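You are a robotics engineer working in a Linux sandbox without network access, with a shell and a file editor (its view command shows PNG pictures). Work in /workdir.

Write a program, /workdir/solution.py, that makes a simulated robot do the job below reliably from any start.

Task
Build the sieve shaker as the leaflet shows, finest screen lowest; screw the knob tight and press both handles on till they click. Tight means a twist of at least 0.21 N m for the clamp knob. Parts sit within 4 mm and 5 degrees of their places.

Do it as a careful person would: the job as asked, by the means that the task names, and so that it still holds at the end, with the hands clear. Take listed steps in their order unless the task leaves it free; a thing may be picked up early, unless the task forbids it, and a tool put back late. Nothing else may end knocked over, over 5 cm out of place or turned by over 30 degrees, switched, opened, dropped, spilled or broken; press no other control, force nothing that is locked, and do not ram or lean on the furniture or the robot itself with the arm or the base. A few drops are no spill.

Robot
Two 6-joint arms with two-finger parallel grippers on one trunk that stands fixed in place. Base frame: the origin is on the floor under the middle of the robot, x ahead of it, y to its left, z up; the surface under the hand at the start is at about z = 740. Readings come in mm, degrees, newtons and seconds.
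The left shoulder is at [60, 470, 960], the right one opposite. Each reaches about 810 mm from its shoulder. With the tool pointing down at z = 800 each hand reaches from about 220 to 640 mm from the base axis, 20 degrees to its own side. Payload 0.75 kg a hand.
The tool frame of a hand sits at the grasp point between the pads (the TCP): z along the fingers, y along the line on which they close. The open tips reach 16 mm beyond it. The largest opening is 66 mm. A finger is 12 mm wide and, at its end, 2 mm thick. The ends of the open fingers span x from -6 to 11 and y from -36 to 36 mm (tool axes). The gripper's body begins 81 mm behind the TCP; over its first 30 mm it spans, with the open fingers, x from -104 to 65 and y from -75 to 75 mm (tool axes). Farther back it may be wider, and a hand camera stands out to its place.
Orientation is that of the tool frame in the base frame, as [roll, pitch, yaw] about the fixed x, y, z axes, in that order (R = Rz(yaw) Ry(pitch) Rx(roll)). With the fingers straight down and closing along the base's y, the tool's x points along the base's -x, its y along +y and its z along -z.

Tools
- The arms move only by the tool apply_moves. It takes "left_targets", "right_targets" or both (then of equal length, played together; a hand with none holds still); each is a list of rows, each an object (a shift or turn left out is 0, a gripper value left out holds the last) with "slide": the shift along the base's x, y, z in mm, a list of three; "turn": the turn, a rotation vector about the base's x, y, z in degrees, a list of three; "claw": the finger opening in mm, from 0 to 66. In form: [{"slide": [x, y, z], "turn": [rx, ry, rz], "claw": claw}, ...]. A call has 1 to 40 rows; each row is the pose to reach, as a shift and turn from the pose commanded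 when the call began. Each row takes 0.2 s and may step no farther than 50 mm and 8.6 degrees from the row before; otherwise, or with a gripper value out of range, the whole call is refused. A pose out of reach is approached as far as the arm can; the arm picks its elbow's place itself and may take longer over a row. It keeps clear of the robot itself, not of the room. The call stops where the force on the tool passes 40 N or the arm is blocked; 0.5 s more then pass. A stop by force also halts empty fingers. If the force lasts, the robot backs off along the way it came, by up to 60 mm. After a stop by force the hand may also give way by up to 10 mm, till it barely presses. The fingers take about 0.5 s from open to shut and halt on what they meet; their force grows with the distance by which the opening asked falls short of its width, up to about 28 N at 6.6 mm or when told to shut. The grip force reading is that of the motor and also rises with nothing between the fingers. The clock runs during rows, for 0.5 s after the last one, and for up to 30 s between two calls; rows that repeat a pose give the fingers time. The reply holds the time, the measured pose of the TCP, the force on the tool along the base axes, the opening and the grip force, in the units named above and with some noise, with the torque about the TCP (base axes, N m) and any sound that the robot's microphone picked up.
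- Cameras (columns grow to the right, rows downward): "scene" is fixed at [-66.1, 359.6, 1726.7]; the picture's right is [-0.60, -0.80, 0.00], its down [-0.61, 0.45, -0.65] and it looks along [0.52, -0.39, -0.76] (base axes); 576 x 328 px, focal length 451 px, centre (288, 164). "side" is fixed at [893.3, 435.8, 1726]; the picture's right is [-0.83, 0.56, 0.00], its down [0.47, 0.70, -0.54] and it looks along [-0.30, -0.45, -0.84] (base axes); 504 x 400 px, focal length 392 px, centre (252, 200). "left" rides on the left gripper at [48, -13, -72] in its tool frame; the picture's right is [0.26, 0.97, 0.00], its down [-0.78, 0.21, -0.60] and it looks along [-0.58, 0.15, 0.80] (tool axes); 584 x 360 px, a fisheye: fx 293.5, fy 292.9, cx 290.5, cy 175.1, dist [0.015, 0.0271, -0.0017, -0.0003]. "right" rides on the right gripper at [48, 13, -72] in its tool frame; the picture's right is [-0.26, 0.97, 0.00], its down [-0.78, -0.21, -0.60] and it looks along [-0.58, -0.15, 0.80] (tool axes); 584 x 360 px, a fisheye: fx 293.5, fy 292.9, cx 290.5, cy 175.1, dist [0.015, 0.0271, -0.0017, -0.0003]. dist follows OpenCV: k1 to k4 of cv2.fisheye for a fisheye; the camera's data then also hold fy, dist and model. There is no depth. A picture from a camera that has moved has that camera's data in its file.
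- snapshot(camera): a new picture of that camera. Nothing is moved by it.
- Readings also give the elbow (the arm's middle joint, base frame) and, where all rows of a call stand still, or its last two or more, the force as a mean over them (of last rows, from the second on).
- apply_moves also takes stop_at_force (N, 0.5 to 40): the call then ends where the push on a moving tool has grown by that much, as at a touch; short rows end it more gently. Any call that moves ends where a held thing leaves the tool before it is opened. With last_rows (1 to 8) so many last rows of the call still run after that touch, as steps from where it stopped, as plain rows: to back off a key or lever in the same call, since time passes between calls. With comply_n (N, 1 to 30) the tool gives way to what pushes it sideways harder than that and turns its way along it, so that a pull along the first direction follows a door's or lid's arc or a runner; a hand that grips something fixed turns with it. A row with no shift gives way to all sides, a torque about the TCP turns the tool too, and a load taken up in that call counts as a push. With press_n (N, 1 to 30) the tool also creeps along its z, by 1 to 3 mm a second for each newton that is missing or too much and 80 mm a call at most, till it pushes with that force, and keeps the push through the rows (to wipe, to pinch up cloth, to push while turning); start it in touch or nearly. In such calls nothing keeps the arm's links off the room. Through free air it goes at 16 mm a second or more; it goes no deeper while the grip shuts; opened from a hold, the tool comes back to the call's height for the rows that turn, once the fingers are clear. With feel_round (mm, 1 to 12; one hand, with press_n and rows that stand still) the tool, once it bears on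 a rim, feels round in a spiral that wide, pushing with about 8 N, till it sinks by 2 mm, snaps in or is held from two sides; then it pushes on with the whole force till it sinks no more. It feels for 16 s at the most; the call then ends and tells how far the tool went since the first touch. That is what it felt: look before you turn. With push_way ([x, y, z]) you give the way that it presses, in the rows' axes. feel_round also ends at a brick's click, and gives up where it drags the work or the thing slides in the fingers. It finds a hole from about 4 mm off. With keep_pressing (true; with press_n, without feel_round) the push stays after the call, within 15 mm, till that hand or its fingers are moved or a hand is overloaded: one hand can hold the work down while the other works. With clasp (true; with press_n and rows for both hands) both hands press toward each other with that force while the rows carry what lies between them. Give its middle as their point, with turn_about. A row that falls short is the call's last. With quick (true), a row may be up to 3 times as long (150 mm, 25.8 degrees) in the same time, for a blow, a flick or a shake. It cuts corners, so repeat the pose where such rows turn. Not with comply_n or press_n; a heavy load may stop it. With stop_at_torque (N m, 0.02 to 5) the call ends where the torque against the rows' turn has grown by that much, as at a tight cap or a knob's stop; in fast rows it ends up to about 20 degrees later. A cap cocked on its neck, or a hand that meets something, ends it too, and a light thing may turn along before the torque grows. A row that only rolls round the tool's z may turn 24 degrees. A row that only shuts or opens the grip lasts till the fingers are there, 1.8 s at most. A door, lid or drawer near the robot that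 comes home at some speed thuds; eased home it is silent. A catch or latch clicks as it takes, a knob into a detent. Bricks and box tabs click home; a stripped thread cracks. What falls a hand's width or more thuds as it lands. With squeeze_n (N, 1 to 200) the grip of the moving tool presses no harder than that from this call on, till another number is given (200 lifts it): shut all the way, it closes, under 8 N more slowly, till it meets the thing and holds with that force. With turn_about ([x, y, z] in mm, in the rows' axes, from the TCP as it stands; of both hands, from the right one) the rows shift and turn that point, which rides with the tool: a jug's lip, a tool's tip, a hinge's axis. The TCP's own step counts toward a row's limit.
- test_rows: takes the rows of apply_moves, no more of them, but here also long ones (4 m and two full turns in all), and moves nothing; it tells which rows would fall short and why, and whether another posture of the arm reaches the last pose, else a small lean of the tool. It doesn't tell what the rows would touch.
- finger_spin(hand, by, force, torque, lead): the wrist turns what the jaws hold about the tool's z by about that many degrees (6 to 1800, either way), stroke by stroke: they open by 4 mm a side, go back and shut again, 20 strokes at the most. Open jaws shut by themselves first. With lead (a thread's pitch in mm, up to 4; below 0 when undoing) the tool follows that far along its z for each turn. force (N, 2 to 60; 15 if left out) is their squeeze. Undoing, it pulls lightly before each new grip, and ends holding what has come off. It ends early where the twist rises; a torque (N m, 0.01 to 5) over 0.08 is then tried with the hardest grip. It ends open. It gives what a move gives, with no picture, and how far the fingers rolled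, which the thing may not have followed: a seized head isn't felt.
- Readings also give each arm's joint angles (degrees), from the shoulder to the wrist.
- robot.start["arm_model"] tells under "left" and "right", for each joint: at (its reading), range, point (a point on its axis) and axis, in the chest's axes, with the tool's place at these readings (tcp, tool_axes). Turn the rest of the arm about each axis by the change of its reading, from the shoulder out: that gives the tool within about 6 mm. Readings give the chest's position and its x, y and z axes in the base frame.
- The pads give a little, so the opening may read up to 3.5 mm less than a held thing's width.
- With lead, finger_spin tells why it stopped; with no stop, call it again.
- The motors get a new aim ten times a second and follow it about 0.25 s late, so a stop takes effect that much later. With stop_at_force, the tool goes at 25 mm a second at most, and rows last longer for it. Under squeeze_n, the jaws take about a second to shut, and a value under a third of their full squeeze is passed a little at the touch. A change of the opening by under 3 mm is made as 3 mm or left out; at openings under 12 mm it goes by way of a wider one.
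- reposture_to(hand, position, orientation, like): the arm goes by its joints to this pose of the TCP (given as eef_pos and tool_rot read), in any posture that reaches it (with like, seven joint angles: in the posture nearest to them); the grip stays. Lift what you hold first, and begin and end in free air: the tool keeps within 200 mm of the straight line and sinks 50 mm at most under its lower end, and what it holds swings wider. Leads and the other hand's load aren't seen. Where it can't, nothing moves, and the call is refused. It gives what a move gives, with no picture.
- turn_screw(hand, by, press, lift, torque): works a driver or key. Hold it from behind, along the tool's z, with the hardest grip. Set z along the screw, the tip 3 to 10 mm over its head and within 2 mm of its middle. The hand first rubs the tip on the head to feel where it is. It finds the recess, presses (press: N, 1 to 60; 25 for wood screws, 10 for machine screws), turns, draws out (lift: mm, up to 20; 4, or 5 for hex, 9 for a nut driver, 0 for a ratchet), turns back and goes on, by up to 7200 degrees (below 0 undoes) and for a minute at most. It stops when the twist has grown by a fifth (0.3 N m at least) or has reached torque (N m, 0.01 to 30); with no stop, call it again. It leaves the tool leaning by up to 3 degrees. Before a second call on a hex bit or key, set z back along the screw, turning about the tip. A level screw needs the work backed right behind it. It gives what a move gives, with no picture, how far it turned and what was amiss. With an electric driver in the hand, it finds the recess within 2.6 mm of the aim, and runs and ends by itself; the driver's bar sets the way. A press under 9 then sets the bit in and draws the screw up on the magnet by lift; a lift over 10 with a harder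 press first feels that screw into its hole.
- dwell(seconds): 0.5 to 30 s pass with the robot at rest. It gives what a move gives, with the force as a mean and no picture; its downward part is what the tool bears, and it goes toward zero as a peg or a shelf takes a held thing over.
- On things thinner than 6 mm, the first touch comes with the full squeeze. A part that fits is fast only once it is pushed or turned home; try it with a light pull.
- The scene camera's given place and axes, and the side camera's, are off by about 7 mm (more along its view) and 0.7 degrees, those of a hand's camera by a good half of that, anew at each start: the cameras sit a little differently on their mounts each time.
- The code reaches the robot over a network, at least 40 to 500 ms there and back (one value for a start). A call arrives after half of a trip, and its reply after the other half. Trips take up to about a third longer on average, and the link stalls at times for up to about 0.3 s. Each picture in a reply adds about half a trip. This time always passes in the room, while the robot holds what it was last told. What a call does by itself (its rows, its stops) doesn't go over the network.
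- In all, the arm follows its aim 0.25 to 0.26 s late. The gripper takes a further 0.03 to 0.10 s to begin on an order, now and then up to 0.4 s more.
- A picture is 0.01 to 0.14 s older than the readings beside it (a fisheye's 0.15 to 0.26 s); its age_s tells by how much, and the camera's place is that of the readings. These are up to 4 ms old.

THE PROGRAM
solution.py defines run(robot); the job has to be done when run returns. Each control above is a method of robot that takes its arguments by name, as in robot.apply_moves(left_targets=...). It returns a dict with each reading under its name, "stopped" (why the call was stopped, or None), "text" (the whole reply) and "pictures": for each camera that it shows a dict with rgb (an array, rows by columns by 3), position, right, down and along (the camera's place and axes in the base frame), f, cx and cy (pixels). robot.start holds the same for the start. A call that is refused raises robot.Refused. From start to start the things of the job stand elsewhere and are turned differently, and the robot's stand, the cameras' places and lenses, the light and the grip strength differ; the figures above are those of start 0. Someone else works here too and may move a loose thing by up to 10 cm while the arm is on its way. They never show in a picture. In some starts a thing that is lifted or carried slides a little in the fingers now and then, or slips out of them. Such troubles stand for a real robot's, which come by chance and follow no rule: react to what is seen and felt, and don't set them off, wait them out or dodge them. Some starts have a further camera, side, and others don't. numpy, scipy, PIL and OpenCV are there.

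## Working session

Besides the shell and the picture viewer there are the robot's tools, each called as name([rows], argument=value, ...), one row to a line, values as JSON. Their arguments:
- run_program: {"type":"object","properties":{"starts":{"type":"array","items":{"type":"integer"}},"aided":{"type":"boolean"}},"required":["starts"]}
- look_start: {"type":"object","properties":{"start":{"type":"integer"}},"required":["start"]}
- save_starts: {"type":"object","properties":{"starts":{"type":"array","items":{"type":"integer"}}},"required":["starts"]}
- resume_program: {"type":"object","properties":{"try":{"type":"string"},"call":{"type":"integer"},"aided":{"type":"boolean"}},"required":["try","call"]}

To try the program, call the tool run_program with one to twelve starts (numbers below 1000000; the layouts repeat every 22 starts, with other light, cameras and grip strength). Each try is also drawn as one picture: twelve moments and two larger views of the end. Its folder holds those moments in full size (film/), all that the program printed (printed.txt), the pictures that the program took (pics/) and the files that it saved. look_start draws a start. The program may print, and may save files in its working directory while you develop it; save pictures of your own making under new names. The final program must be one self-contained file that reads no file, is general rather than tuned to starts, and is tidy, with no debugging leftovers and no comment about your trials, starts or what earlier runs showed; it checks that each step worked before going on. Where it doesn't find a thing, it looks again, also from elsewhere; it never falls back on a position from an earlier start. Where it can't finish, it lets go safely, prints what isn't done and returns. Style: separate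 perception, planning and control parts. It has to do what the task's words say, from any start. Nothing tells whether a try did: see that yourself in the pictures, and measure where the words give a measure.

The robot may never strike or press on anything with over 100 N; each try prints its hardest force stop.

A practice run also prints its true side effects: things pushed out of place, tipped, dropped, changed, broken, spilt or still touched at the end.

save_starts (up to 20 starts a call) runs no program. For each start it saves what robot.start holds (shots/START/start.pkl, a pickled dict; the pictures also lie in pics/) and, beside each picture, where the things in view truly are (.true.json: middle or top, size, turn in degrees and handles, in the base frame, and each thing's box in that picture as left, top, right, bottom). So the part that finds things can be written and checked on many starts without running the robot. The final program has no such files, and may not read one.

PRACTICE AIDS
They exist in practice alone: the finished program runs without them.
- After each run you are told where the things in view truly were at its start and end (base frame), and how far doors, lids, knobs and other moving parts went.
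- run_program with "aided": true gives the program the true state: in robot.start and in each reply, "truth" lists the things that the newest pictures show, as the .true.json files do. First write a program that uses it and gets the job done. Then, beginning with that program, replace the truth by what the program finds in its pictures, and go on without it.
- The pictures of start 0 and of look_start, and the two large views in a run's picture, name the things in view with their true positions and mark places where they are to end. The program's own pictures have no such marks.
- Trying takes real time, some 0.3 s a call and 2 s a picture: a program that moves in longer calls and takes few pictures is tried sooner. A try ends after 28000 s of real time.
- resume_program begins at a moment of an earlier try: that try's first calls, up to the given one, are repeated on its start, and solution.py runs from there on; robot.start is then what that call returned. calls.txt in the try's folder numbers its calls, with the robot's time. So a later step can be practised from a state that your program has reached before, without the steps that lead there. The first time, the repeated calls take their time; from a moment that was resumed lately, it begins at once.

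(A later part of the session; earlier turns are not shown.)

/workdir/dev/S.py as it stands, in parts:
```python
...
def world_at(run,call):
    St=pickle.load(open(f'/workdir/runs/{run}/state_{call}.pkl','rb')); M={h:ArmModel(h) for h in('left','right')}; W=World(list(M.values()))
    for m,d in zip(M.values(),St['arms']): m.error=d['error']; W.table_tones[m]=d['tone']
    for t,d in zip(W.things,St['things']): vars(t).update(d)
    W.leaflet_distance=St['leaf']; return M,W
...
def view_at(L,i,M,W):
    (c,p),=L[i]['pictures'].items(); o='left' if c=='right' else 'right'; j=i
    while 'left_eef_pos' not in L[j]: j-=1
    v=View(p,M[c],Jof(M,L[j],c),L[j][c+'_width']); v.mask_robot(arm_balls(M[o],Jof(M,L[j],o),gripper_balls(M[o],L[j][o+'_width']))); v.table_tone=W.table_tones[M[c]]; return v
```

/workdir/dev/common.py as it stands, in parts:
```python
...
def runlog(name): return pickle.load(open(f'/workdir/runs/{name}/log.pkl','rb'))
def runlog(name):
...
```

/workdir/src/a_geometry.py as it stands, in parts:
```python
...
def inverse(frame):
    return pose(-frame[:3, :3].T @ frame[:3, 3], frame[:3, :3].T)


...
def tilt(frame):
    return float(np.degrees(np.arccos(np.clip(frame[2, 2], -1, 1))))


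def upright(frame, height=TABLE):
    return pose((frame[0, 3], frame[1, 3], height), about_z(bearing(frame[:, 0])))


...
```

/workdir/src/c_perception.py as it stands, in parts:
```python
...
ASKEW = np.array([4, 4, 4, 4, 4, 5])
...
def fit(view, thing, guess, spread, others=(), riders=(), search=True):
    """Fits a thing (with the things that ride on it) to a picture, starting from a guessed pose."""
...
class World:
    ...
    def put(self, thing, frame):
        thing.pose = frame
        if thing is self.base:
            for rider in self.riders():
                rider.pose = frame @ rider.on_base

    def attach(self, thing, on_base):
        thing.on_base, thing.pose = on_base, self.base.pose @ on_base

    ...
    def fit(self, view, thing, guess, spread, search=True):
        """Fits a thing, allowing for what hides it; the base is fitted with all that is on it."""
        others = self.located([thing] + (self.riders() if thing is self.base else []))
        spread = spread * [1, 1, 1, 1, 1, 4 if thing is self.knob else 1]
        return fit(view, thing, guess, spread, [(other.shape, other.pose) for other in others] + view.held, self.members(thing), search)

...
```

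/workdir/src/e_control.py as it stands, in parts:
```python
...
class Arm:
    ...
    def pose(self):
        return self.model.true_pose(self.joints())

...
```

```bash
cd /workdir; cat dev/S.py dev/t7.py dev/sh.py; cat dev/dry.py
```

```text
import glob,pickle,time,sys
exec(compile(''.join(open(f).read() for f in sorted(glob.glob('/workdir/src/[a-z]_*.py'))),'src','exec'))
from common import load,runlog,save,grid,gam,alltruth
np.set_printoptions(precision=2,suppress=True,linewidth=200)
KIND={'shaker base':(BASE,'board'),'catch pan':(PAN,'steel'),'fine screen':(SCREEN,'blue'),'medium screen':(SCREEN,'yellow'),'coarse screen':(SCREEN,'red'),'shaker cover':(COVER,'green'),'wooden hoop':(HOOP,'beech'),'thick washer':(WASHER,'white'),'clamp knob':(KNOB,'black'),'wooden handle':(HANDLE,'walnut')}
def tpose(t): return pose([*t['centre'][:2],t['foot_top_z'][0]],about_z(t['yaw']))
def drawv(v,items,s=1.5):
    im=gam(np.clip(v.rgb,0,255)).copy(); im[v.free==0]//=2
    im=cv2.resize(im,None,fx=s,fy=s,interpolation=cv2.INTER_CUBIC)
    for it in items:
        sh,P,col=it[:3]; pts=visible_edges(v,[(sh,np.eye(4))],P,it[3] if len(it)>3 else [])[0]
        for u in v.pixels(apply(P,pts)): cv2.circle(im,tuple(np.round((u+.5)*s-.5).astype(int).tolist()),1,col,-1)
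    return np.ascontiguousarray(im[::-1,::-1])
def world_at(run,call):
    St=pickle.load(open(f'/workdir/runs/{run}/state_{call}.pkl','rb')); M={h:ArmModel(h) for h in('left','right')}; W=World(list(M.values()))
    for m,d in zip(M.values(),St['arms']): m.error=d['error']; W.table_tones[m]=d['tone']
    for t,d in zip(W.things,St['things']): vars(t).update(d)
    W.leaflet_distance=St['leaf']; return M,W
def Jof(M,r,h): return M[h].read_joints(pose(r[h+'_eef_pos'],Rotation.from_euler('xyz',r[h+'_tool_rot'],degrees=True).as_matrix()))
def view_at(L,i,M,W):
    (c,p),=L[i]['pictures'].items(); o='left' if c=='right' else 'right'; j=i
    while 'left_eef_pos' not in L[j]: j-=1
    v=View(p,M[c],Jof(M,L[j],c),L[j][c+'_width']); v.mask_robot(arm_balls(M[o],Jof(M,L[j],o),gripper_balls(M[o],L[j][o+'_width']))); v.table_tone=W.table_tones[M[c]]; return v
# evaluate the observer's estimate of (held part - rod) against the truth
from S import *
import re,os
np.set_printoptions(precision=1,floatmode='fixed',sign=' ')
TN={'pan':'catch pan','hoop':'wooden hoop','cover':'shaker cover','washer':'thick washer','knob':'clamp knob','handle':'wooden handle','base':'shaker base'}
def cases(runs):
  for run in runs:
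    L=runlog(run); states=sorted(int(f[6:-4]) for f in os.listdir('../runs/'+run) if f.startswith('state_')); lastload=None
    for l in open(f'../runs/{run}/notes.txt'):
        w=l.split()
        if len(w)>1 and w[1]=='load': lastload=int(w[0])
        if len(w)>1 and w[1]=='watch':
            i=int(w[0]); M,W=world_at(run,max(s for s in states if s<i)); tag=re.sub(r' \d','',L[i]['tag'])
            c=[t for t in W.things if t.name==tag and t.on_base is None]
            if not c: continue
            T=L[i].get('truth',[])+L[lastload].get('truth',[])+L[i-1].get('truth',[]); tb=[t for t in T if t['name']=='shaker base']; tp=[t for t in T if t['name']==TN.get(tag,tag) and t['centre'][2]>935]
            if tb and tp: yield run,i,lastload,L,M,W,c[0],tb[0],tp[0]
def held_of(L,j,M,W,th):
    v=view_at(L,j,M,W); tool=M['right'].true_pose(v.joints); hold=HOLDS[th.shape]; lean=tilt(tool@pose(axes=DOWN))
    fs=[fit(v,th,tool@inverse(hold.tool(np.eye(4),(lean,s))),1.3*IN_HAND) for s in ((-1,1) if hold.aside else (0,))]
    return v,max(fs,key=lambda f:f.edges)
if __name__=='__main__':
  out=[]
  for run,i,j,L,M,W,th,tb,tp in cases(sys.argv[1:]):
    vr,h=held_of(L,j,M,W,th); v=view_at(L,i,M,W); v.held=[(th.shape,h.pose)]
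    true=np.r_[np.array(tp['centre'][:2])-tb['centre'][:2],tp['centre'][2]-th.shape.height/2-740]
    b0=W.fit(v,W.base,W.base.pose,ON_TABLE); b1=W.fit(v,W.base,b0.pose,np.array([3,3,3,.6,.6,2]),False)
    p=fit(v,th,h.pose,np.array([3,3,3,1,1,5.]),[(BASE,b0.pose)])
    def rel(b): return p.pose[:3,3]+th.shape.height/2*(p.pose[:3,2]-UP)-apply(b.pose,(0,0,195))+195*UP-true
    ax=about_z(bearing(b0.pose[:3,3]-v.eye))
    print(run[1:3],run[-1],i,th.name[:5].ljust(5),'d%d'%norm(v.eye-p.pose[:3,3]),'e%.2f %.2f s%.2f'%(b0.edges,p.edges,p.seen),'raw',(h.pose[:3,3]-b0.pose[:3,3]-true)@ax,'rel0',rel(b0)@ax,'rel1',rel(b1)@ax,'yaw%.1f'%wrapped(bearing(b0.pose[:,0])-tb['yaw'],180))
import sys
from common import *
L=runlog(sys.argv[1]); P=[(i,r['tag'],c,p['rgb']) for i,r in enumerate(L) for c,p in r.get('pictures',{}).items() if i]
sel=sys.argv[2] if len(sys.argv)>2 else ':'
if ':' in sel: P=eval('P[%s]'%sel)
elif sel[0].isdigit(): P=[p for p in P if p[0] in eval('['+sel+']')]
else: P=[p for p in P if any(s in p[1]+'/'+p[2] for s in sel.split(','))]
n=int(sys.argv[3]) if len(sys.argv)>3 else 3; s=float(sys.argv[4]) if len(sys.argv)>4 else 1
out=[]
for i,t,c,im in P[:24]:
    im=gam(im[::-1,::-1] if c in('left','right') else im); im=cv2.resize(im,None,fx=s,fy=s,interpolation=cv2.INTER_CUBIC if s>1 else cv2.INTER_AREA); cv2.putText(im,f'{i} {t} {c}',(4,14),0,.5,(255,255,0),1); out.append(im)
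save('a',grid(out,n)); print(len(P))
# kinematic dry run of the whole flow with perfect perception
from S import *
import S, re, os
from t4 import world_of
class Refused(Exception): pass
class Fake:
    Refused=Refused
    def __init__(s,start):
        s.start={k:v for k,v in start.items() if k!='pictures'}; s.r=dict(s.start,stopped=None,text=''); s.t=0; s.B=None; s.worst=(99,); s.high=(0,); s.calls=0
        s.P={h:pose(s.r[h+'_eef_pos'],Rotation.from_euler('xyz',s.r[h+'_tool_rot'],degrees=True).as_matrix()) for h in('left','right')}
    def put(s,h,P):
        s.P[h]=P; s.r[h+'_eef_pos']=P[:3,3].tolist(); s.r[h+'_tool_rot']=Rotation.from_matrix(P[:3,:3]).as_euler('xyz',degrees=True).tolist()
    def reposture_to(s,**k): return dict(s.r)
    def apply_moves(s,**k):
        (n,rows),=k.items(); h=n[:-8]; P0=last=s.P[h]; arm=getattr(s.B,h); s.calls+=1
        for r in rows:
            P=pose(P0[:3,3]+r['slide'],turn(r['turn'])@P0[:3,:3]); d=difference(last,P); last=P
            if norm(d[:3])>50 or (norm(d[3:])>8.6 and (norm(d[3:5])>.1 or abs(d[5])>24)): raise Refused(str(d))
            s.put(h,P); s.t+=.2; s.B.link.readings=s.r
            if arm.load: s.high=max(s.high,(round(P[2,3]),s.tag))
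            if s.travelling:
                g=s.B.planner.gaps(np.array([arm_balls(arm.model,arm.joints(),arm.hand_balls())]),(),s.B.other(arm).balls()).min(); s.worst=min(s.worst,(round(g,1),s.tag,h))
                if g<float(os.environ.get('G',-99)):
                    b=arm_balls(arm.model,arm.joints(),arm.hand_balls()); d={t.name+str(i):t.shape.distance(apply(inverse(t.pose),b[:,:3]))-b[:,3] for i,t in enumerate(s.B.world.located())}; d['table']=b[:,2]-740-b[:,3]; d['leaf']=s.B.world.leaflet_gap(b)-5-b[:,3]; n_=min(d,key=lambda k:d[k].min())
                    print(s.tag,h,'row',rows.index(r),'of',len(rows),round(g,1),n_,round(d[n_].min(),1),'ball',d[n_].argmin(),len(b),P[:3,3].round(),bool(arm.load),arm.width())
        if 'claw' in rows[-1]:
            c=rows[-1]['claw']; w=s.r[h+'_width']
            s.r[h+'_width']=c if c else (0 if sys._getframe(4).f_code.co_name in('rake','press_home') else w-21)
        s.t+=.8; return dict(s.r)
def dry(seed,moves=0,verbose=False):
    M,T=world_of(seed%40); rng=np.random.default_rng(seed); R=Fake(load(seed%40)); B=Builder(R); R.B=B; R.travelling=False; R.tag=''; W=B.world; out=[]
    if any(t.pose is None for t in T.things): return
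    LF=pickle.load(open(f'/workdir/runs/019_start{[0,3,4,6][seed%4]}/state_28.pkl','rb'))['leaf']
    for a in B.arms: a.SAG=a.FRICTION=a.FRICTION_BY_LOAD=np.zeros(6)
    def survey():
        for a in B.arms: B.survey_views(a)
        for t,u in zip(W.things,T.things): t.pose=u.pose
        for _ in range(99):
            g=np.ones((160,300),np.uint8); y=int((rng.uniform(-190,-40)+800)/5); g[int(rng.uniform(106,112)):160,y-42:y+42]=0; W.leaflet_distance=5*cv2.distanceTransform(g,cv2.DIST_L2,5)
            if all(W.leaflet_gap(t.place)>t.shape.radius+3 for t in W.things if t is not W.base): break
        for t in W.things:
            if rng.random()<moves:
                for _ in range(200):
                    p=t.place+direction(rng.uniform(0,360))*rng.uniform(50,100); f=pose(p,about_z(rng.uniform(-20,20))@t.pose[:3,:3])
                    rim=apply(f,t.shape.edges(UP*1e4)[0])*(1,1,0)+745*UP
                    if rim[:,0].min()>305 and W.leaflet_gap(rim).min()>8 and all(o.shape.distance(apply(inverse(o.pose),rim)).min()>8 and norm(o.place-p)>min(o.shape.radius,60)+10 and t.shape.distance(apply(inverse(f),o.place+5*UP))>0 and norm(o.place-p)>min(t.shape.radius,60) for o in W.located([t])):
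                        t.pose=f; out.append(f'[{t.name} {p[:2].round()}]'); break
    B.survey=survey
    class V: held=[]
    B.look=lambda arm:V
    good=lambda view,thing,guess,*a,**k:Fit(guess,.7,.6,.8)
    S.fit=good; W.fit=good; W.fit_base=lambda v:Fit(W.base.pose,.7,.6,.8); W.search=lambda v,t:True
    tr=B.travel
    def travel(*a,**k):
        R.travelling=True
        try: tr(*a,**k)
        finally: R.travelling=False
    B.travel=travel
    def note(*a,**k):
        if verbose: print(R.tag,a,k)
        if a[0] in('TROUBLE','RAKE'): out.append(f'{R.tag}: {a[0]} {a[1]}')
        if a[0]=='towed': out.append('tow')
        if a[0]=='approach' and a[2]=='left': out.append('L')
    B.note=note
    gl=B.right.glide
    def glide(tool,step=14,**k):
        m=gl(tool,step,**k); return m-5*UP if R.tag=='knob' and step==4 else m
    B.right.glide=glide; n=[0]
    def twist(): n[0]+=1; return .4*(n[0]>12)
    B.right.twist=twist
    pr=B.right.press
    def press(t,f): pr(t,f); B.link.clicked=True
    B.right.press=press
    t0=time.time(); ok=True
    try:
        for name,step,*a in B.steps(): R.tag=name; B.attempt(step,*a)
    except Trouble: ok=False
    B.withdraw()
    print(seed,'OK' if ok else 'FAIL',f'cpu{time.time()-t0:.0f} t{R.t:.0f} gap',*R.worst,'high',*R.high,'reach %d'%norm((W.base.place-B.right.model.shoulder)[:2]),*dict.fromkeys(out),flush=True)
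if __name__=='__main__':
    for s in eval(sys.argv[1]): dry(s,float(sys.argv[2]) if len(sys.argv)>2 else 0,len(sys.argv)>3)
```

```bash
cd /workdir; cut -c1-190 runs/020_start3/notes.txt | tail -60; ls runs/020_start3
```

```text
167 thread miss=(0.49 -0.46 0.47)
169 seat miss=(-0.18 -0.11 3.7) tilt=0.14
173 check coarse screen off=(-0.89 -0.47 -0.35) tilt=0.15 e=(0.75 0.73 0.69)
173 == state coarse screen t=374
175 approach hoop left (45, -1) d=(-1.95 2.30 1.24)
182 load d=(-1.44 0.90 -2.43 -0.52 0.61 -0.00) e=(0.68 0.58) w=4.30
190 approach hoop right (45, 1) d=(-1.59 -3.4 0.11)
196 load d=(0.31 -2.09 -0.23 -0.04 -1.06 0.00) e=(0.80 0.51) w=4.90
198 watch shift=(1.53 0.56 -0.12) base=(0.70 0.98) part=(0.55 0.48) mis=(-1.40 0.99 -0.28)
201 seat miss=(0.19 1.08 4.2) tilt=0.26
205 check hoop off=(0.14 0.74 -0.43) tilt=0.20 e=(0.77 0.76 0.64)
205 == state hoop 3 t=443
207 approach cover right (45, 0) d=(0.02 1.31 -1.49)
213 load d=(0.08 -0.44 -0.51 0.32 0.06 -0.00) e=(0.77 0.60) w=30.80
215 watch shift=(0.71 1.55 -0.13) base=(0.72 0.97) part=(0.77 0.59) mis=(-1.47 1.05 -0.71)
218 thread miss=(0.14 -0.35 1.19)
220 seat miss=(-0.71 0.10 3.6) tilt=0.27
224 check cover off=(-0.30 -0.08 -0.19) tilt=0.12 e=(0.72 0.72 0.63)
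224 == state cover t=484
227 approach washer right (38, 0) d=(-2.16 2.35 0.20)
233 load d=(0.55 0.67 -0.74 -1.85 -1.57 -0.01) e=(0.54 0.74) w=25.40
235 watch shift=(1.16 0.82 0.09) base=(0.74 0.97) part=(0.00 0.00) mis=(0.00 0.00 0.00)
238 thread miss=(2.52 2.68 15.6)
241 thread miss=(2.71 1.88 14.3)
245 load d=(-4.1 0.03 -12.7 -25.2 1.79 -0.00) e=(0.48 1.00) w=25.40
247 watch shift=(0.35 1.15 0.06) base=(0.73 0.97) part=(0.24 0.82) mis=(-3.3 -5.4 3.8)
247 TROUBLE a pose lies beyond the right arm's reach
249 load d=(4.0 1.15 -0.13 -3.8 -1.88 -0.00) e=(0.56 1.00) w=25.40
257 sight shift=(2.41 -0.16 0.22 0.06 -0.08 -0.61) base=(0.76 0.99 0.23)
257 TROUBLE neither hand can take the washer
259 sight shift=(0.26 0.39 0.11 0.08 -0.15 -0.04) base=(0.76 0.99 0.23)
259 TROUBLE neither hand can take the washer
261 sight shift=(-0.25 -0.31 0.35 0.04 -0.11 0.17) base=(0.76 0.98 0.29)
261 TROUBLE neither hand can take the washer
263 sight shift=(-0.16 0.20 0.29 0.05 -0.10 -0.05) base=(0.76 0.98 0.24)
263 TROUBLE neither hand can take the washer
263 Traceback (most recent call last):
  File "solution.py", line 2027, in flow
    R.tag=name; B.attempt(step,*a); mark(R,B,name)
                ~~~~~~~~~^^^^^^^^^
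  File "solution.py", line 1952, in attempt
    raise last
  File "solution.py", line 1948, in attempt
    return step(*arguments)
  File "solution.py", line 1769, in mount
    self.put_on(thing, socket)
    ~~~~~~~~~~~^^^^^^^^^^^^^^^
  File "solution.py", line 1753, in put_on
    frame = mounts[self.fetch(thing, mounts)].frame
                   ~~~~~~~~~~^^^^^^^^^^^^^^^
  File "solution.py", line 1605, in fetch
    self.shift(thing, wanted)
    ~~~~~~~~~~^^^^^^^^^^^^^^^
  File "solution.py", line 1592, in shift
    self.rake(thing)
    ~~~~~~~~~^^^^^^^
  File "solution.py", line 1577, in rake
    raise Trouble(f"neither hand can take the {thing.name}")
<run_path>.Trouble: neither hand can take the washer

calls.txt
film
film.png
log.pkl
notes.txt
pics
printed.txt
solution.py
state_103.pkl
state_137.pkl
state_155.pkl
state_173.pkl
state_205.pkl
state_224.pkl
state_28.pkl
state_49.pkl
state_69.pkl
```

```bash
cd /workdir/dev; cat common.py; python sh.py 020_start3 227,233,235,245,247,249 2 1.3
```

```text
import pickle, json, numpy as np, cv2, os
def load(s):
    return pickle.load(open(f'/workdir/shots/{s}/start.pkl','rb'))
def truth(s,cam='scene'):
    return json.load(open(f'/workdir/shots/{s}/pics/000_{cam}.true.json'))['things']
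def alltruth(s):
    out={}
    for c in ['scene','side','left','right']:
        f=f'/workdir/shots/{s}/pics/000_{c}.true.json'
        if os.path.exists(f):
            for t in json.load(open(f))['things']:
                out[(t['name'],tuple(t['centre']))]=t
    return list(out.values())
def save(name,rgb,scale=1):
    if scale!=1: rgb=cv2.resize(rgb,None,fx=scale,fy=scale,interpolation=cv2.INTER_CUBIC)
    cv2.imwrite(f'/workdir/v/{name}.png',rgb[...,::-1] if rgb.ndim==3 else rgb)
def grid(ims,n):
    h=max(i.shape[0] for i in ims); w=max(i.shape[1] for i in ims)
    ims=[np.pad(i,((0,h-i.shape[0]),(0,w-i.shape[1]),(0,0))) for i in ims]
    while len(ims)%n: ims.append(np.zeros_like(ims[0]))
    return np.vstack([np.hstack(ims[i:i+n]) for i in range(0,len(ims),n)])
def gam(a,p=0.7): return (255*(a/255.)**p).astype(np.uint8)
def runlog(name): return pickle.load(open(f'/workdir/runs/{name}/log.pkl','rb'))
def runlog(name):
    L=pickle.load(open(f'/workdir/runs/{name}/log.pkl','rb'))
    if isinstance(L,tuple):
        first,L=L
        for r in L[1:]:
            for p in r.get('pictures',{}).values(): p['rgb']=cv2.imdecode(p['rgb'],1)
        L=[dict(L[0],pictures={},call='start')]*first+L
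    return L
6
```

View /workdir/v/a.png

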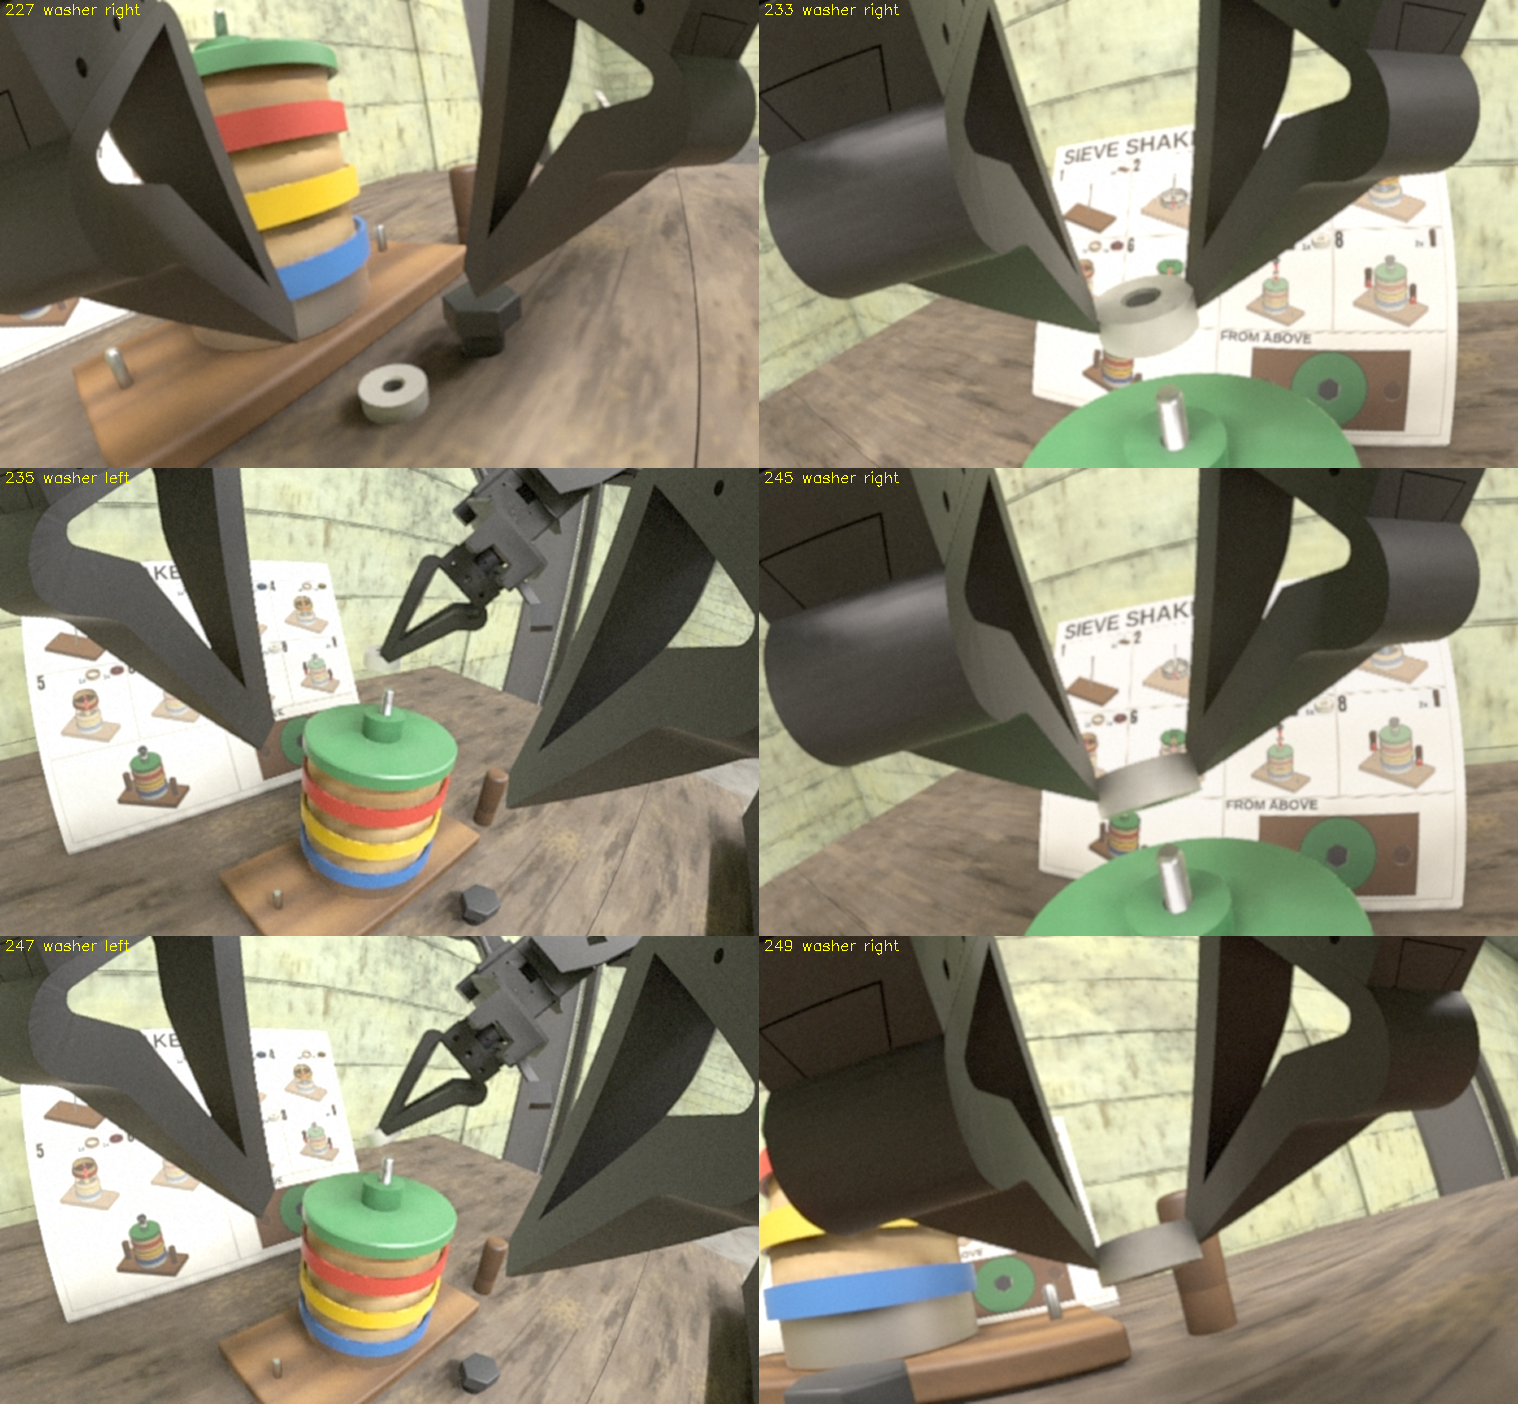

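```bash
cd /workdir/dev; time python t7.py 020_start0 020_start2 020_start3 020_start5 019_start4 019_start6 019_start3 2>&1 | cut -c1-150; cd ../runs; grep -h "thread miss" 019*/notes.txt 020*/notes.txt | awk '{print $NF}' | tr '\n' ' '
```

```text
20 0 38 pan   d280 e0.67 0.70 s0.45 raw [-4.1 -2.6 -4.1] rel0 [-0.5 -0.1  0.9] rel1 [ 0.9 -0.2 -0.1] yaw-0.2
20 0 59 fine  d308 e0.61 0.78 s0.61 raw [-4.7 -3.5 -3.3] rel0 [ 0.3 -0.7  0.7] rel1 [ 0.9 -0.7  0.8] yaw-0.1
20 2 38 pan   d283 e0.60 0.57 s0.53 raw [-1.5  3.0  1.9] rel0 [ 1.5 -0.4  0.2] rel1 [ 0.2 -0.6  0.9] yaw0.7
20 2 58 fine  d305 e0.56 0.78 s0.65 raw [ 2.0  1.9  2.4] rel0 [ 1.7 -0.9 -1.2] rel1 [ 1.0 -0.9  0.3] yaw0.6
20 2 95 hoop  d336 e0.65 0.58 s0.38 raw [ 4.2 -0.3  0.8] rel0 [ 3.5 -0.9 -1.3] rel1 [ 3.6 -0.8 -1.1] yaw0.6
20 2 127 mediu d309 e0.67 0.78 s0.69 raw [ 2.7  0.6  1.8] rel0 [ 3.1 -1.0 -1.1] rel1 [ 2.9 -0.4 -0.6] yaw1.7
20 2 146 hoop  d281 e0.71 0.71 s0.84 raw [-0.4  2.2  1.9] rel0 [ 2.0 -0.9 -0.6] rel1 [ 2.3 -0.9 -1.0] yaw0.7
20 2 164 coars d306 e0.67 0.78 s0.69 raw [ 1.0  1.1  1.5] rel0 [ 1.4 -1.5 -1.2] rel1 [ 2.0 -1.6 -1.8] yaw0.6
20 2 198 hoop  d337 e0.70 0.58 s0.36 raw [ 4.0  1.1  1.9] rel0 [ 3.1 -0.7 -1.2] rel1 [ 3.5 -0.7 -1.7] yaw0.6
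20 2 215 cover d309 e0.71 0.79 s0.64 raw [ 2.9  1.6  2.0] rel0 [ 2.6 -1.1 -1.2] rel1 [ 2.4 -1.2 -1.1] yaw0.6
20 2 235 washe d277 e0.74 0.00 s0.00 raw [ 1.2  0.5  1.4] rel0 [ 1.3  0.5  1.4] rel1 [ 1.4  0.5  1.3] yaw0.8
20 2 274 knob  d492 e0.14 0.38 s0.32 raw [  91.2 -220.8   -1.3] rel0 [  89.6 -223.1   -1.5] rel1 [  89.8 -222.9   -1.2] yaw80.1
20 3 38 pan   d302 e0.57 0.61 s0.48 raw [-2.1 -1.0  0.8] rel0 [ 0.4 -0.8  0.8] rel1 [ 0.4 -0.8  1.0] yaw0.4
20 3 59 fine  d306 e0.55 0.76 s0.63 raw [-1.7 -0.4 -1.1] rel0 [-0.1 -0.4 -0.5] rel1 [-0.0 -0.4  0.0] yaw0.3
20 3 94 hoop  d337 e0.65 0.57 s0.49 raw [ 0.2 -0.9 -1.9] rel0 [ 2.4 -0.4 -0.8] rel1 [ 2.8 -0.3 -0.8] yaw0.4
20 3 127 mediu d307 e0.67 0.76 s0.66 raw [-0.6 -0.9 -1.0] rel0 [ 2.1 -0.7 -0.2] rel1 [ 2.4 -0.4 -0.1] yaw0.5
20 3 147 hoop  d336 e0.70 0.53 s0.48 raw [-1.0 -1.4 -1.5] rel0 [ 0.9 -0.6 -0.3] rel1 [ 1.3 -0.7 -0.6] yaw0.4
20 3 164 coars d281 e0.68 0.78 s0.67 raw [-1.4 -1.1 -2.1] rel0 [ 0.8 -0.3 -1.6] rel1 [ 1.5 -0.2 -2.3] yaw0.7
20 3 198 hoop  d336 e0.70 0.54 s0.49 raw [-0.3 -1.4 -1.9] rel0 [ 1.2 -0.7 -0.9] rel1 [ 1.7 -0.6 -1.3] yaw0.6
20 3 215 cover d278 e0.72 0.77 s0.59 raw [-1.8 -1.4 -1.4] rel0 [ 0.3 -1.2 -0.5] rel1 [ 0.8 -1.2 -0.8] yaw0.4
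20 3 235 washe d276 e0.74 0.00 s0.00 raw [-1.9 -7.1  0.2] rel0 [-1.3 -6.8  0.2] rel1 [-0.9 -6.8 -0.0] yaw0.5
20 3 247 washe d271 e0.73 0.03 s0.34 raw [-5.7 -4.1  3.6] rel0 [-6.3 -3.9 -0.1] rel1 [-6.0 -3.9 -0.3] yaw0.6
20 5 38 pan   d282 e0.61 0.62 s0.51 raw [-4.6  1.4  4.5] rel0 [-1.2 -0.3  3.5] rel1 [-0.4 -0.3  2.5] yaw-0.2
20 5 62 pan   d279 e0.59 0.61 s0.45 raw [-4.3 -0.1  3.9] rel0 [-0.5  0.2  3.6] rel1 [ 0.4  0.1  2.5] yaw0.0
20 5 87 fine  d309 e0.57 0.79 s0.63 raw [-2.7  0.6  2.8] rel0 [ 0.2  0.3  1.3] rel1 [ 0.9  0.3  0.9] yaw0.1
20 5 121 hoop  d339 e0.66 0.59 s0.43 raw [-1.2  1.2  2.3] rel0 [-0.1  0.1  0.9] rel1 [ 0.8  0.2  0.1] yaw0.1
20 5 154 mediu d281 e0.67 0.78 s0.68 raw [-3.9 -0.4  2.5] rel0 [-0.7 -0.1  1.3] rel1 [ 0.4  0.3  0.5] yaw2.3
19 4 51 pan   d280 e0.62 0.55 s0.46 raw [-0.3  0.6 -0.1] rel0 [ 1.6 -0.3 -0.2] rel1 [ 1.1 -0.4  0.7] yaw0.8
19 4 72 fine  d281 e0.58 0.78 s0.70 raw [-0.7  0.6 -0.5] rel0 [ 1.1 -0.9 -0.9] rel1 [ 0.8 -0.9 -0.0] yaw0.9
19 4 91 hoop  d277 e0.66 0.61 s0.51 raw [ 0.3  0.5 -0.2] rel0 [ 1.1 -0.3 -1.2] rel1 [ 1.0 -0.3 -1.0] yaw1.0
19 4 125 mediu d279 e0.67 0.76 s0.69 raw [-0.2  0.3 -1.3] rel0 [ 1.5 -0.8 -1.7] rel1 [ 1.5 -0.9 -1.6] yaw1.2
19 4 159 hoop  d279 e0.71 0.62 s0.57 raw [ 0.8  0.5 -0.4] rel0 [ 2.3 -0.3 -1.2] rel1 [ 2.5 -0.2 -1.5] yaw1.4
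19 4 176 coars d278 e0.68 0.76 s0.69 raw [-0.3 -1.1 -0.6] rel0 [ 2.1 -1.5 -1.5] rel1 [ 2.2 -1.5 -1.5] yaw1.0
19 4 210 hoop  d277 e0.70 0.71 s0.90 raw [ 0.3  0.7 -0.8] rel0 [ 1.4 -0.0 -1.1] rel1 [ 1.4 -0.0 -1.2] yaw1.1
19 4 228 cover d277 e0.71 0.80 s0.61 raw [ 0.3  0.7  0.2] rel0 [ 1.3 -0.2 -0.5] rel1 [ 1.3 -0.2 -0.4] yaw1.0
19 4 248 washe d278 e0.72 0.00 s0.00 raw [ 3.6  1.5  2.6] rel0 [ 4.3  2.2  2.5] rel1 [ 4.6  2.2  2.3] yaw1.1
19 6 38 pan   d276 e0.65 0.69 s0.45 raw [ 1.9 -1.1 -0.3] rel0 [ 1.4 -0.5  0.7] rel1 [ 0.9 -0.6  0.9] yaw0.7
19 6 58 fine  d277 e0.60 0.78 s0.71 raw [ 2.1 -0.3  0.1] rel0 [ 1.3  0.2  0.9] rel1 [ 0.6 -0.1  1.7] yaw0.7
19 6 78 hoop  d273 e0.68 0.68 s0.49 raw [ 3.5 -1.2 -1.1] rel0 [ 0.1  0.2  0.3] rel1 [ 0.1  0.2  0.2] yaw0.8
19 6 111 mediu d276 e0.69 0.78 s0.69 raw [ 1.4 -2.8 -1.1] rel0 [ 1.1 -0.5 -0.3] rel1 [ 1.4 -0.0 -0.4] yaw2.4
19 6 150 hoop  d277 e0.73 0.65 s0.55 raw [ 2.9 -1.8 -1.5] rel0 [ 2.1  0.3  0.0] rel1 [ 2.4  0.5 -0.4] yaw0.9
19 6 168 coars d275 e0.70 0.80 s0.68 raw [ 2.3 -1.3 -0.5] rel0 [ 1.9 -0.7 -0.2] rel1 [ 2.1 -0.9 -0.5] yaw0.8
19 6 202 hoop  d277 e0.72 0.68 s0.56 raw [ 3.1 -2.7 -1.4] rel0 [ 1.9  0.2 -0.4] rel1 [ 2.3  0.3 -0.7] yaw1.0
19 6 220 cover d275 e0.71 0.77 s0.66 raw [ 3.0 -1.6 -0.8] rel0 [ 1.7 -0.9 -0.0] rel1 [ 1.9 -1.0 -0.3] yaw1.0
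19 6 240 washe d277 e0.74 0.00 s0.00 raw [ 3.0 -2.2 -1.9] rel0 [ 2.5 -3.0 -1.9] rel1 [ 2.9 -3.0 -2.2] yaw0.8
19 3 39 pan   d277 e0.59 0.54 s0.46 raw [-0.8 -3.0 -0.7] rel0 [ 0.4 -0.7  1.6] rel1 [ 0.1 -0.8  1.7] yaw0.2
19 3 59 fine  d276 e0.54 0.78 s0.65 raw [-0.5 -2.3  0.6] rel0 [ 0.6 -0.8  0.5] rel1 [ 0.5 -0.9  1.3] yaw0.2
19 3 79 hoop  d276 e0.64 0.64 s0.52 raw [ 0.8 -2.2  0.1] rel0 [ 1.1 -0.7 -0.0] rel1 [ 1.4 -0.6 -0.3] yaw0.4
19 3 112 mediu d277 e0.66 0.76 s0.68 raw [ 0.8 -3.3 -0.3] rel0 [ 0.6 -1.7 -0.3] rel1 [ 0.9 -2.0 -0.6] yaw0.6
19 3 147 hoop  d278 e0.71 0.64 s0.52 raw [ 1.1 -3.3  0.4] rel0 [ 0.9 -1.2  0.0] rel1 [ 1.3 -1.2 -0.4] yaw0.5
19 3 165 coars d279 e0.70 0.76 s0.69 raw [ 1.3 -2.7 -0.3] rel0 [ 1.4 -0.7 -1.0] rel1 [ 1.8 -0.6 -1.7] yaw0.6
19 3 199 hoop  d279 e0.72 0.67 s0.51 raw [ 1.6 -2.9 -0.4] rel0 [ 2.9  0.9 -0.7] rel1 [ 3.3  1.0 -1.0] yaw0.5
19 3 217 cover d276 e0.72 0.78 s0.61 raw [ 1.0 -0.9  0.5] rel0 [ 1.1  0.1  0.4] rel1 [ 1.5  0.0  0.2] yaw0.3
19 3 237 washe d277 e0.73 0.00 s0.00 raw [ 1.6 -1.1 -0.7] rel0 [ 2.2 -1.5 -0.7] rel1 [ 2.8 -1.6 -1.0] yaw0.4
-1.06) 1.23) 0.97) 1.20) 0.08) -0.92) -0.12) 0.12) -0.37) 0.87) -1.16) 0.59) 1.01) 1.59) 0.68) 1.52) 1.65) 1.83) 0.41) 1.31) 11.2) 2.09) 0.39) 0.90) 2.15) -0.10) 0.03) -1.97) 0.95) 1.37) 0.47) -0.17) 0.28) -0.19) 1.32) 0.69) -1.02) 0.87) 0.32) 0.47) 1.19) 15.6) 14.3) -0.19) 0.60) 0.91) 18.5) 0.73) 
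real	0m21.918s
user	0m21.750s
sys	0m0.237s
```

```bash
cd /workdir/dev; cat > t8.py <<'E'
# seat check: part relative to the base in the same picture
from S import *
import re,os
np.set_printoptions(precision=1,floatmode='fixed',sign=' ')
FREE=np.array([4,4,3,.5,.5,2])
def check(W,v,th,seat):
    keep=th.on_base; th.on_base=None; W.put(W.base,upright(W.base.pose)); th.pose=W.base.pose@seat
    b=W.fit(v,W.base,W.base.pose,FREE); old=W.base.pose; W.put(W.base,b.pose)
    lv,ak=(W.fit(v,th,b.pose@seat,s) for s in (np.array([2,2,3,.3,.3,5]),ASKEW)); W.put(W.base,old); W.attach(th,keep)
    f=lambda p:(inverse(b.pose@seat)@p.pose)
    return 'b%.2f/%.2f '%(b.edges,b.seen)+'%s %.2f/%.2f'%(f(lv)[:3,3],lv.edges,lv.seen)+' ak z%.1f t%.1f %.2f'%(f(ak)[2,3],tilt(f(ak)),ak.edges)
for run in sys.argv[1:]:
    L=runlog(run); states=sorted(int(f[6:-4]) for f in os.listdir('../runs/'+run) if f.startswith('state_'))
    watches=[int(l.split()[0]) for l in open(f'../runs/{run}/notes.txt') if l.split()[1:2]==['watch']]
    for s0,s in zip(states,states[1:]):
        M0,W0=world_at(run,s0); M,W=world_at(run,s)
        new=[t for t,u in zip(W.things,W0.things) if t.on_base is not None and u.on_base is None]
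        if not new or 'right' not in L[s].get('pictures',{}): continue
        th=new[0]; out=f'{run[1:3]}{run[-1]} {th.name[:5]:5} R '+check(W,view_at(L,s,M,W),th,th.on_base)
        nxt=[w for w in watches if w>s]
        if nxt and nxt[0]<min([x for x in states if x>s]+[1e9]) and th.shape.radius>30: out+=' | L '+check(W,view_at(L,nxt[0],M,W),th,th.on_base)
        print(out)
E
time python t8.py 020_start0 020_start2 020_start3 020_start5 019_start4 019_start3
```

```text
200 pan   R b0.66/0.44 [-2.3  1.3 -1.3] 0.66/0.75 ak z-1.3 t0.5 0.68 | L b0.60/0.81 [-0.6 -0.1 -0.2] 0.63/0.87 ak z-1.8 t0.9 0.62
202 pan   R b0.68/0.56 [-1.1  1.1 -0.7] 0.68/0.79 ak z-0.2 t0.7 0.65 | L b0.54/0.80 [-0.1  0.0 -0.6] 0.60/0.87 ak z-2.6 t1.3 0.60
202 fine  R b0.61/0.29 [-0.7 -0.4  0.0] 0.79/0.85 ak z0.1 t0.4 0.79 | L b0.51/0.47 [-5.0 -3.4 -1.5] 0.77/0.95 ak z-0.1 t1.9 0.76
202 hoop  R b0.71/0.52 [-1.1  0.6  0.5] 0.74/0.75 ak z0.5 t0.3 0.74 | L b0.62/0.73 [-0.3  1.2 -0.5] 0.79/0.69 ak z-0.5 t0.6 0.78
202 mediu R b0.65/0.16 [-0.7 -1.6  1.2] 0.77/0.79 ak z1.1 t0.4 0.76 | L b0.66/0.47 [ 0.3  0.0  0.5] 0.78/0.88 ak z0.0 t0.3 0.79
202 hoop  R b0.68/0.24 [-0.2  1.0  0.2] 0.79/0.75 ak z-0.1 t0.4 0.80 | L b0.67/0.83 [ 0.4  1.5 -0.4] 0.74/0.70 ak z-0.6 t0.4 0.74
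202 coars R b0.70/0.08 [-0.2 -1.2  2.1] 0.73/0.79 ak z2.1 t0.2 0.73 | L b0.70/0.60 [ 0.7  0.1 -0.1] 0.72/0.88 ak z0.0 t0.9 0.73
202 hoop  R b0.70/0.36 [-1.1 -0.2  0.3] 0.71/0.75 ak z0.7 t0.3 0.72 | L b0.71/0.87 [ 0.0  0.9 -0.6] 0.78/0.70 ak z-0.6 t0.5 0.77
202 cover R b0.77/0.04 [ 0.2 -0.9  1.1] 0.75/0.72 ak z1.1 t0.5 0.75 | L b0.75/0.65 [ 1.0  0.2 -0.4] 0.74/0.87 ak z-0.8 t0.5 0.74
202 washe R b0.73/0.18 [-0.3 -0.8  0.6] 0.80/0.70 ak z0.7 t0.4 0.78
202 handl R b0.55/0.65 [-1.8 -1.9 -4.3] 0.44/1.00 ak z-8.2 t1.7 0.42
203 pan   R b0.61/0.63 [ 0.5 -0.3 -0.5] 0.67/0.74 ak z-0.3 t0.6 0.68 | L b0.53/0.82 [ 1.2  0.7 -1.0] 0.59/0.87 ak z-2.0 t1.8 0.59
203 fine  R b0.64/0.26 [-0.6 -0.3  0.2] 0.77/0.70 ak z0.2 t0.1 0.77 | L b0.51/0.50 [-1.6 -0.9  1.1] 0.80/0.93 ak z1.0 t0.7 0.80
203 hoop  R b0.69/0.47 [-1.3  0.3  0.6] 0.73/0.76 ak z0.6 t0.2 0.74 | L b0.62/0.73 [-1.3  0.7  0.4] 0.75/0.82 ak z0.5 t0.3 0.75
203 mediu R b0.60/0.15 [-0.6 -0.8  1.0] 0.79/0.69 ak z1.0 t0.2 0.79 | L b0.68/0.50 [-1.0 -0.4  1.5] 0.74/0.92 ak z1.7 t0.1 0.74
203 hoop  R b0.72/0.43 [ 0.3  1.2  0.6] 0.71/0.76 ak z0.0 t0.5 0.72 | L b0.68/0.82 [ 0.6  1.4 -0.0] 0.74/0.70 ak z-0.2 t0.2 0.74
203 coars R b0.67/0.07 [-0.6 -1.4  1.0] 0.75/0.70 ak z1.0 t0.4 0.75 | L b0.71/0.60 [ 0.5  0.2 -0.1] 0.72/0.89 ak z-0.1 t0.5 0.72
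203 hoop  R b0.66/0.29 [-1.1  0.1  0.7] 0.75/0.76 ak z0.6 t0.3 0.75 | L b0.72/0.86 [-0.7  0.9  0.0] 0.78/0.70 ak z0.1 t0.5 0.77
203 cover R b0.74/0.02 [-0.5 -1.7 -0.4] 0.72/0.66 ak z-0.4 t0.2 0.71 | L b0.76/0.65 [-0.1 -0.0  0.4] 0.73/0.87 ak z0.2 t0.2 0.73
205 pan   R b0.72/0.72 [-0.8  1.2 -0.2] 0.60/0.87 ak z-0.3 t0.7 0.60 | L b0.55/0.83 [-0.2  0.2 -0.5] 0.60/0.87 ak z-2.2 t0.9 0.60
205 fine  R b0.59/0.27 [-0.6  0.0  0.5] 0.78/0.72 ak z0.6 t0.4 0.78 | L b0.53/0.50 [-1.4 -0.2  0.8] 0.81/0.92 ak z0.8 t0.4 0.81
205 hoop  R b0.68/0.53 [-0.9  0.8  0.4] 0.75/0.75 ak z0.5 t0.1 0.75 | L b0.64/0.77 [-0.6  1.0  0.3] 0.75/0.83 ak z0.3 t0.1 0.75
194 pan   R b0.66/0.52 [-0.1 -0.4 -0.7] 0.63/0.76 ak z-0.6 t0.2 0.63 | L b0.55/0.76 [-0.2 -0.0 -0.6] 0.60/0.86 ak z-3.0 t1.3 0.60
194 fine  R b0.70/0.25 [-0.4 -0.4  0.2] 0.78/0.62 ak z0.2 t0.1 0.78 | L b0.52/0.43 [-6.0 -3.2  3.1] 0.78/0.95 ak z3.6 t0.8 0.79
194 hoop  R b0.73/0.48 [-0.6  0.3  0.5] 0.75/0.76 ak z0.5 t0.2 0.75 | L b0.63/0.74 [-0.1  0.7 -0.3] 0.76/0.69 ak z-0.1 t0.3 0.76
194 mediu R b0.67/0.14 [-0.0 -0.9  0.2] 0.74/0.67 ak z-0.4 t3.9 0.77 | L b0.67/0.47 [ 0.3  0.4  0.5] 0.78/0.89 ak z0.3 t0.1 0.78
194 hoop  R b0.70/0.36 [-0.8  0.6 -0.0] 0.77/0.68 ak z-0.1 t0.3 0.74 | L b0.68/0.83 [ 0.3  1.2 -0.9] 0.78/0.70 ak z-1.2 t0.3 0.78
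194 coars R b0.62/0.05 [-0.1 -1.2  0.5] 0.75/0.66 ak z0.5 t0.2 0.75 | L b0.72/0.57 [ 0.3  0.4  0.3] 0.72/0.89 ak z0.1 t0.2 0.72
194 hoop  R b0.59/0.16 [ 3.2 -2.4  3.8] 0.80/0.66 ak z4.0 t0.6 0.81 | L b0.71/0.84 [-0.9  0.9 -0.1] 0.78/0.70 ak z-0.0 t0.4 0.78
194 cover R b0.00/0.00 [ 1.7  1.1  0.1] 0.67/0.64 ak z0.1 t0.2 0.67 | L b0.74/0.65 [-0.1  0.2  0.7] 0.72/0.88 ak z0.6 t0.2 0.72
194 washe R b0.78/0.14 [ 0.0 -1.5  0.4] 0.71/0.78 ak z0.5 t0.9 0.70
193 pan   R b0.60/0.65 [ 0.2 -0.4 -0.6] 0.65/0.76 ak z-0.9 t0.5 0.65 | L b0.54/0.78 [-0.2 -0.8 -0.5] 0.57/0.87 ak z-1.1 t1.0 0.57
193 fine  R b0.61/0.26 [-0.6 -0.1  0.3] 0.78/0.66 ak z0.3 t0.1 0.78 | L b0.48/0.45 [-2.0 -0.9  1.5] 0.79/0.92 ak z1.6 t0.4 0.79
193 hoop  R b0.69/0.47 [-0.8  0.4  0.7] 0.69/0.77 ak z0.7 t0.1 0.69 | L b0.62/0.71 [-1.1  0.8  0.7] 0.76/0.83 ak z0.8 t0.3 0.76
193 mediu R b0.57/0.14 [-0.3 -0.6  0.2] 0.78/0.65 ak z0.2 t0.5 0.76 | L b0.66/0.48 [-0.1 -0.1  0.7] 0.79/0.89 ak z0.7 t0.3 0.79
193 hoop  R b0.67/0.40 [ 1.2  1.1  0.4] 0.75/0.76 ak z0.1 t0.8 0.75 | L b0.70/0.84 [ 1.5  0.9 -0.0] 0.74/0.70 ak z-0.3 t0.4 0.75
193 coars R b0.66/0.06 [-0.4 -0.7  0.7] 0.75/0.65 ak z0.7 t0.5 0.75 | L b0.72/0.57 [ 0.2 -0.1  0.2] 0.74/0.89 ak z-0.0 t0.4 0.75
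193 hoop  R b0.65/0.32 [-1.1  0.6 -0.2] 0.78/0.65 ak z0.0 t0.7 0.76 | L b0.71/0.85 [-1.4  0.8  0.5] 0.72/0.80 ak z0.7 t0.3 0.72
193 cover R b0.69/0.02 [-0.3 -1.3  0.0] 0.70/0.65 ak z0.0 t0.1 0.70 | L b0.75/0.65 [-0.2  0.4  0.6] 0.72/0.87 ak z0.6 t0.1 0.72
193 washe R b0.75/0.16 [ 0.4 -1.4  0.5] 0.73/0.78 ak z0.8 t1.0 0.72
real	0m18.994s
user	0m18.885s
sys	0m0.284s
```

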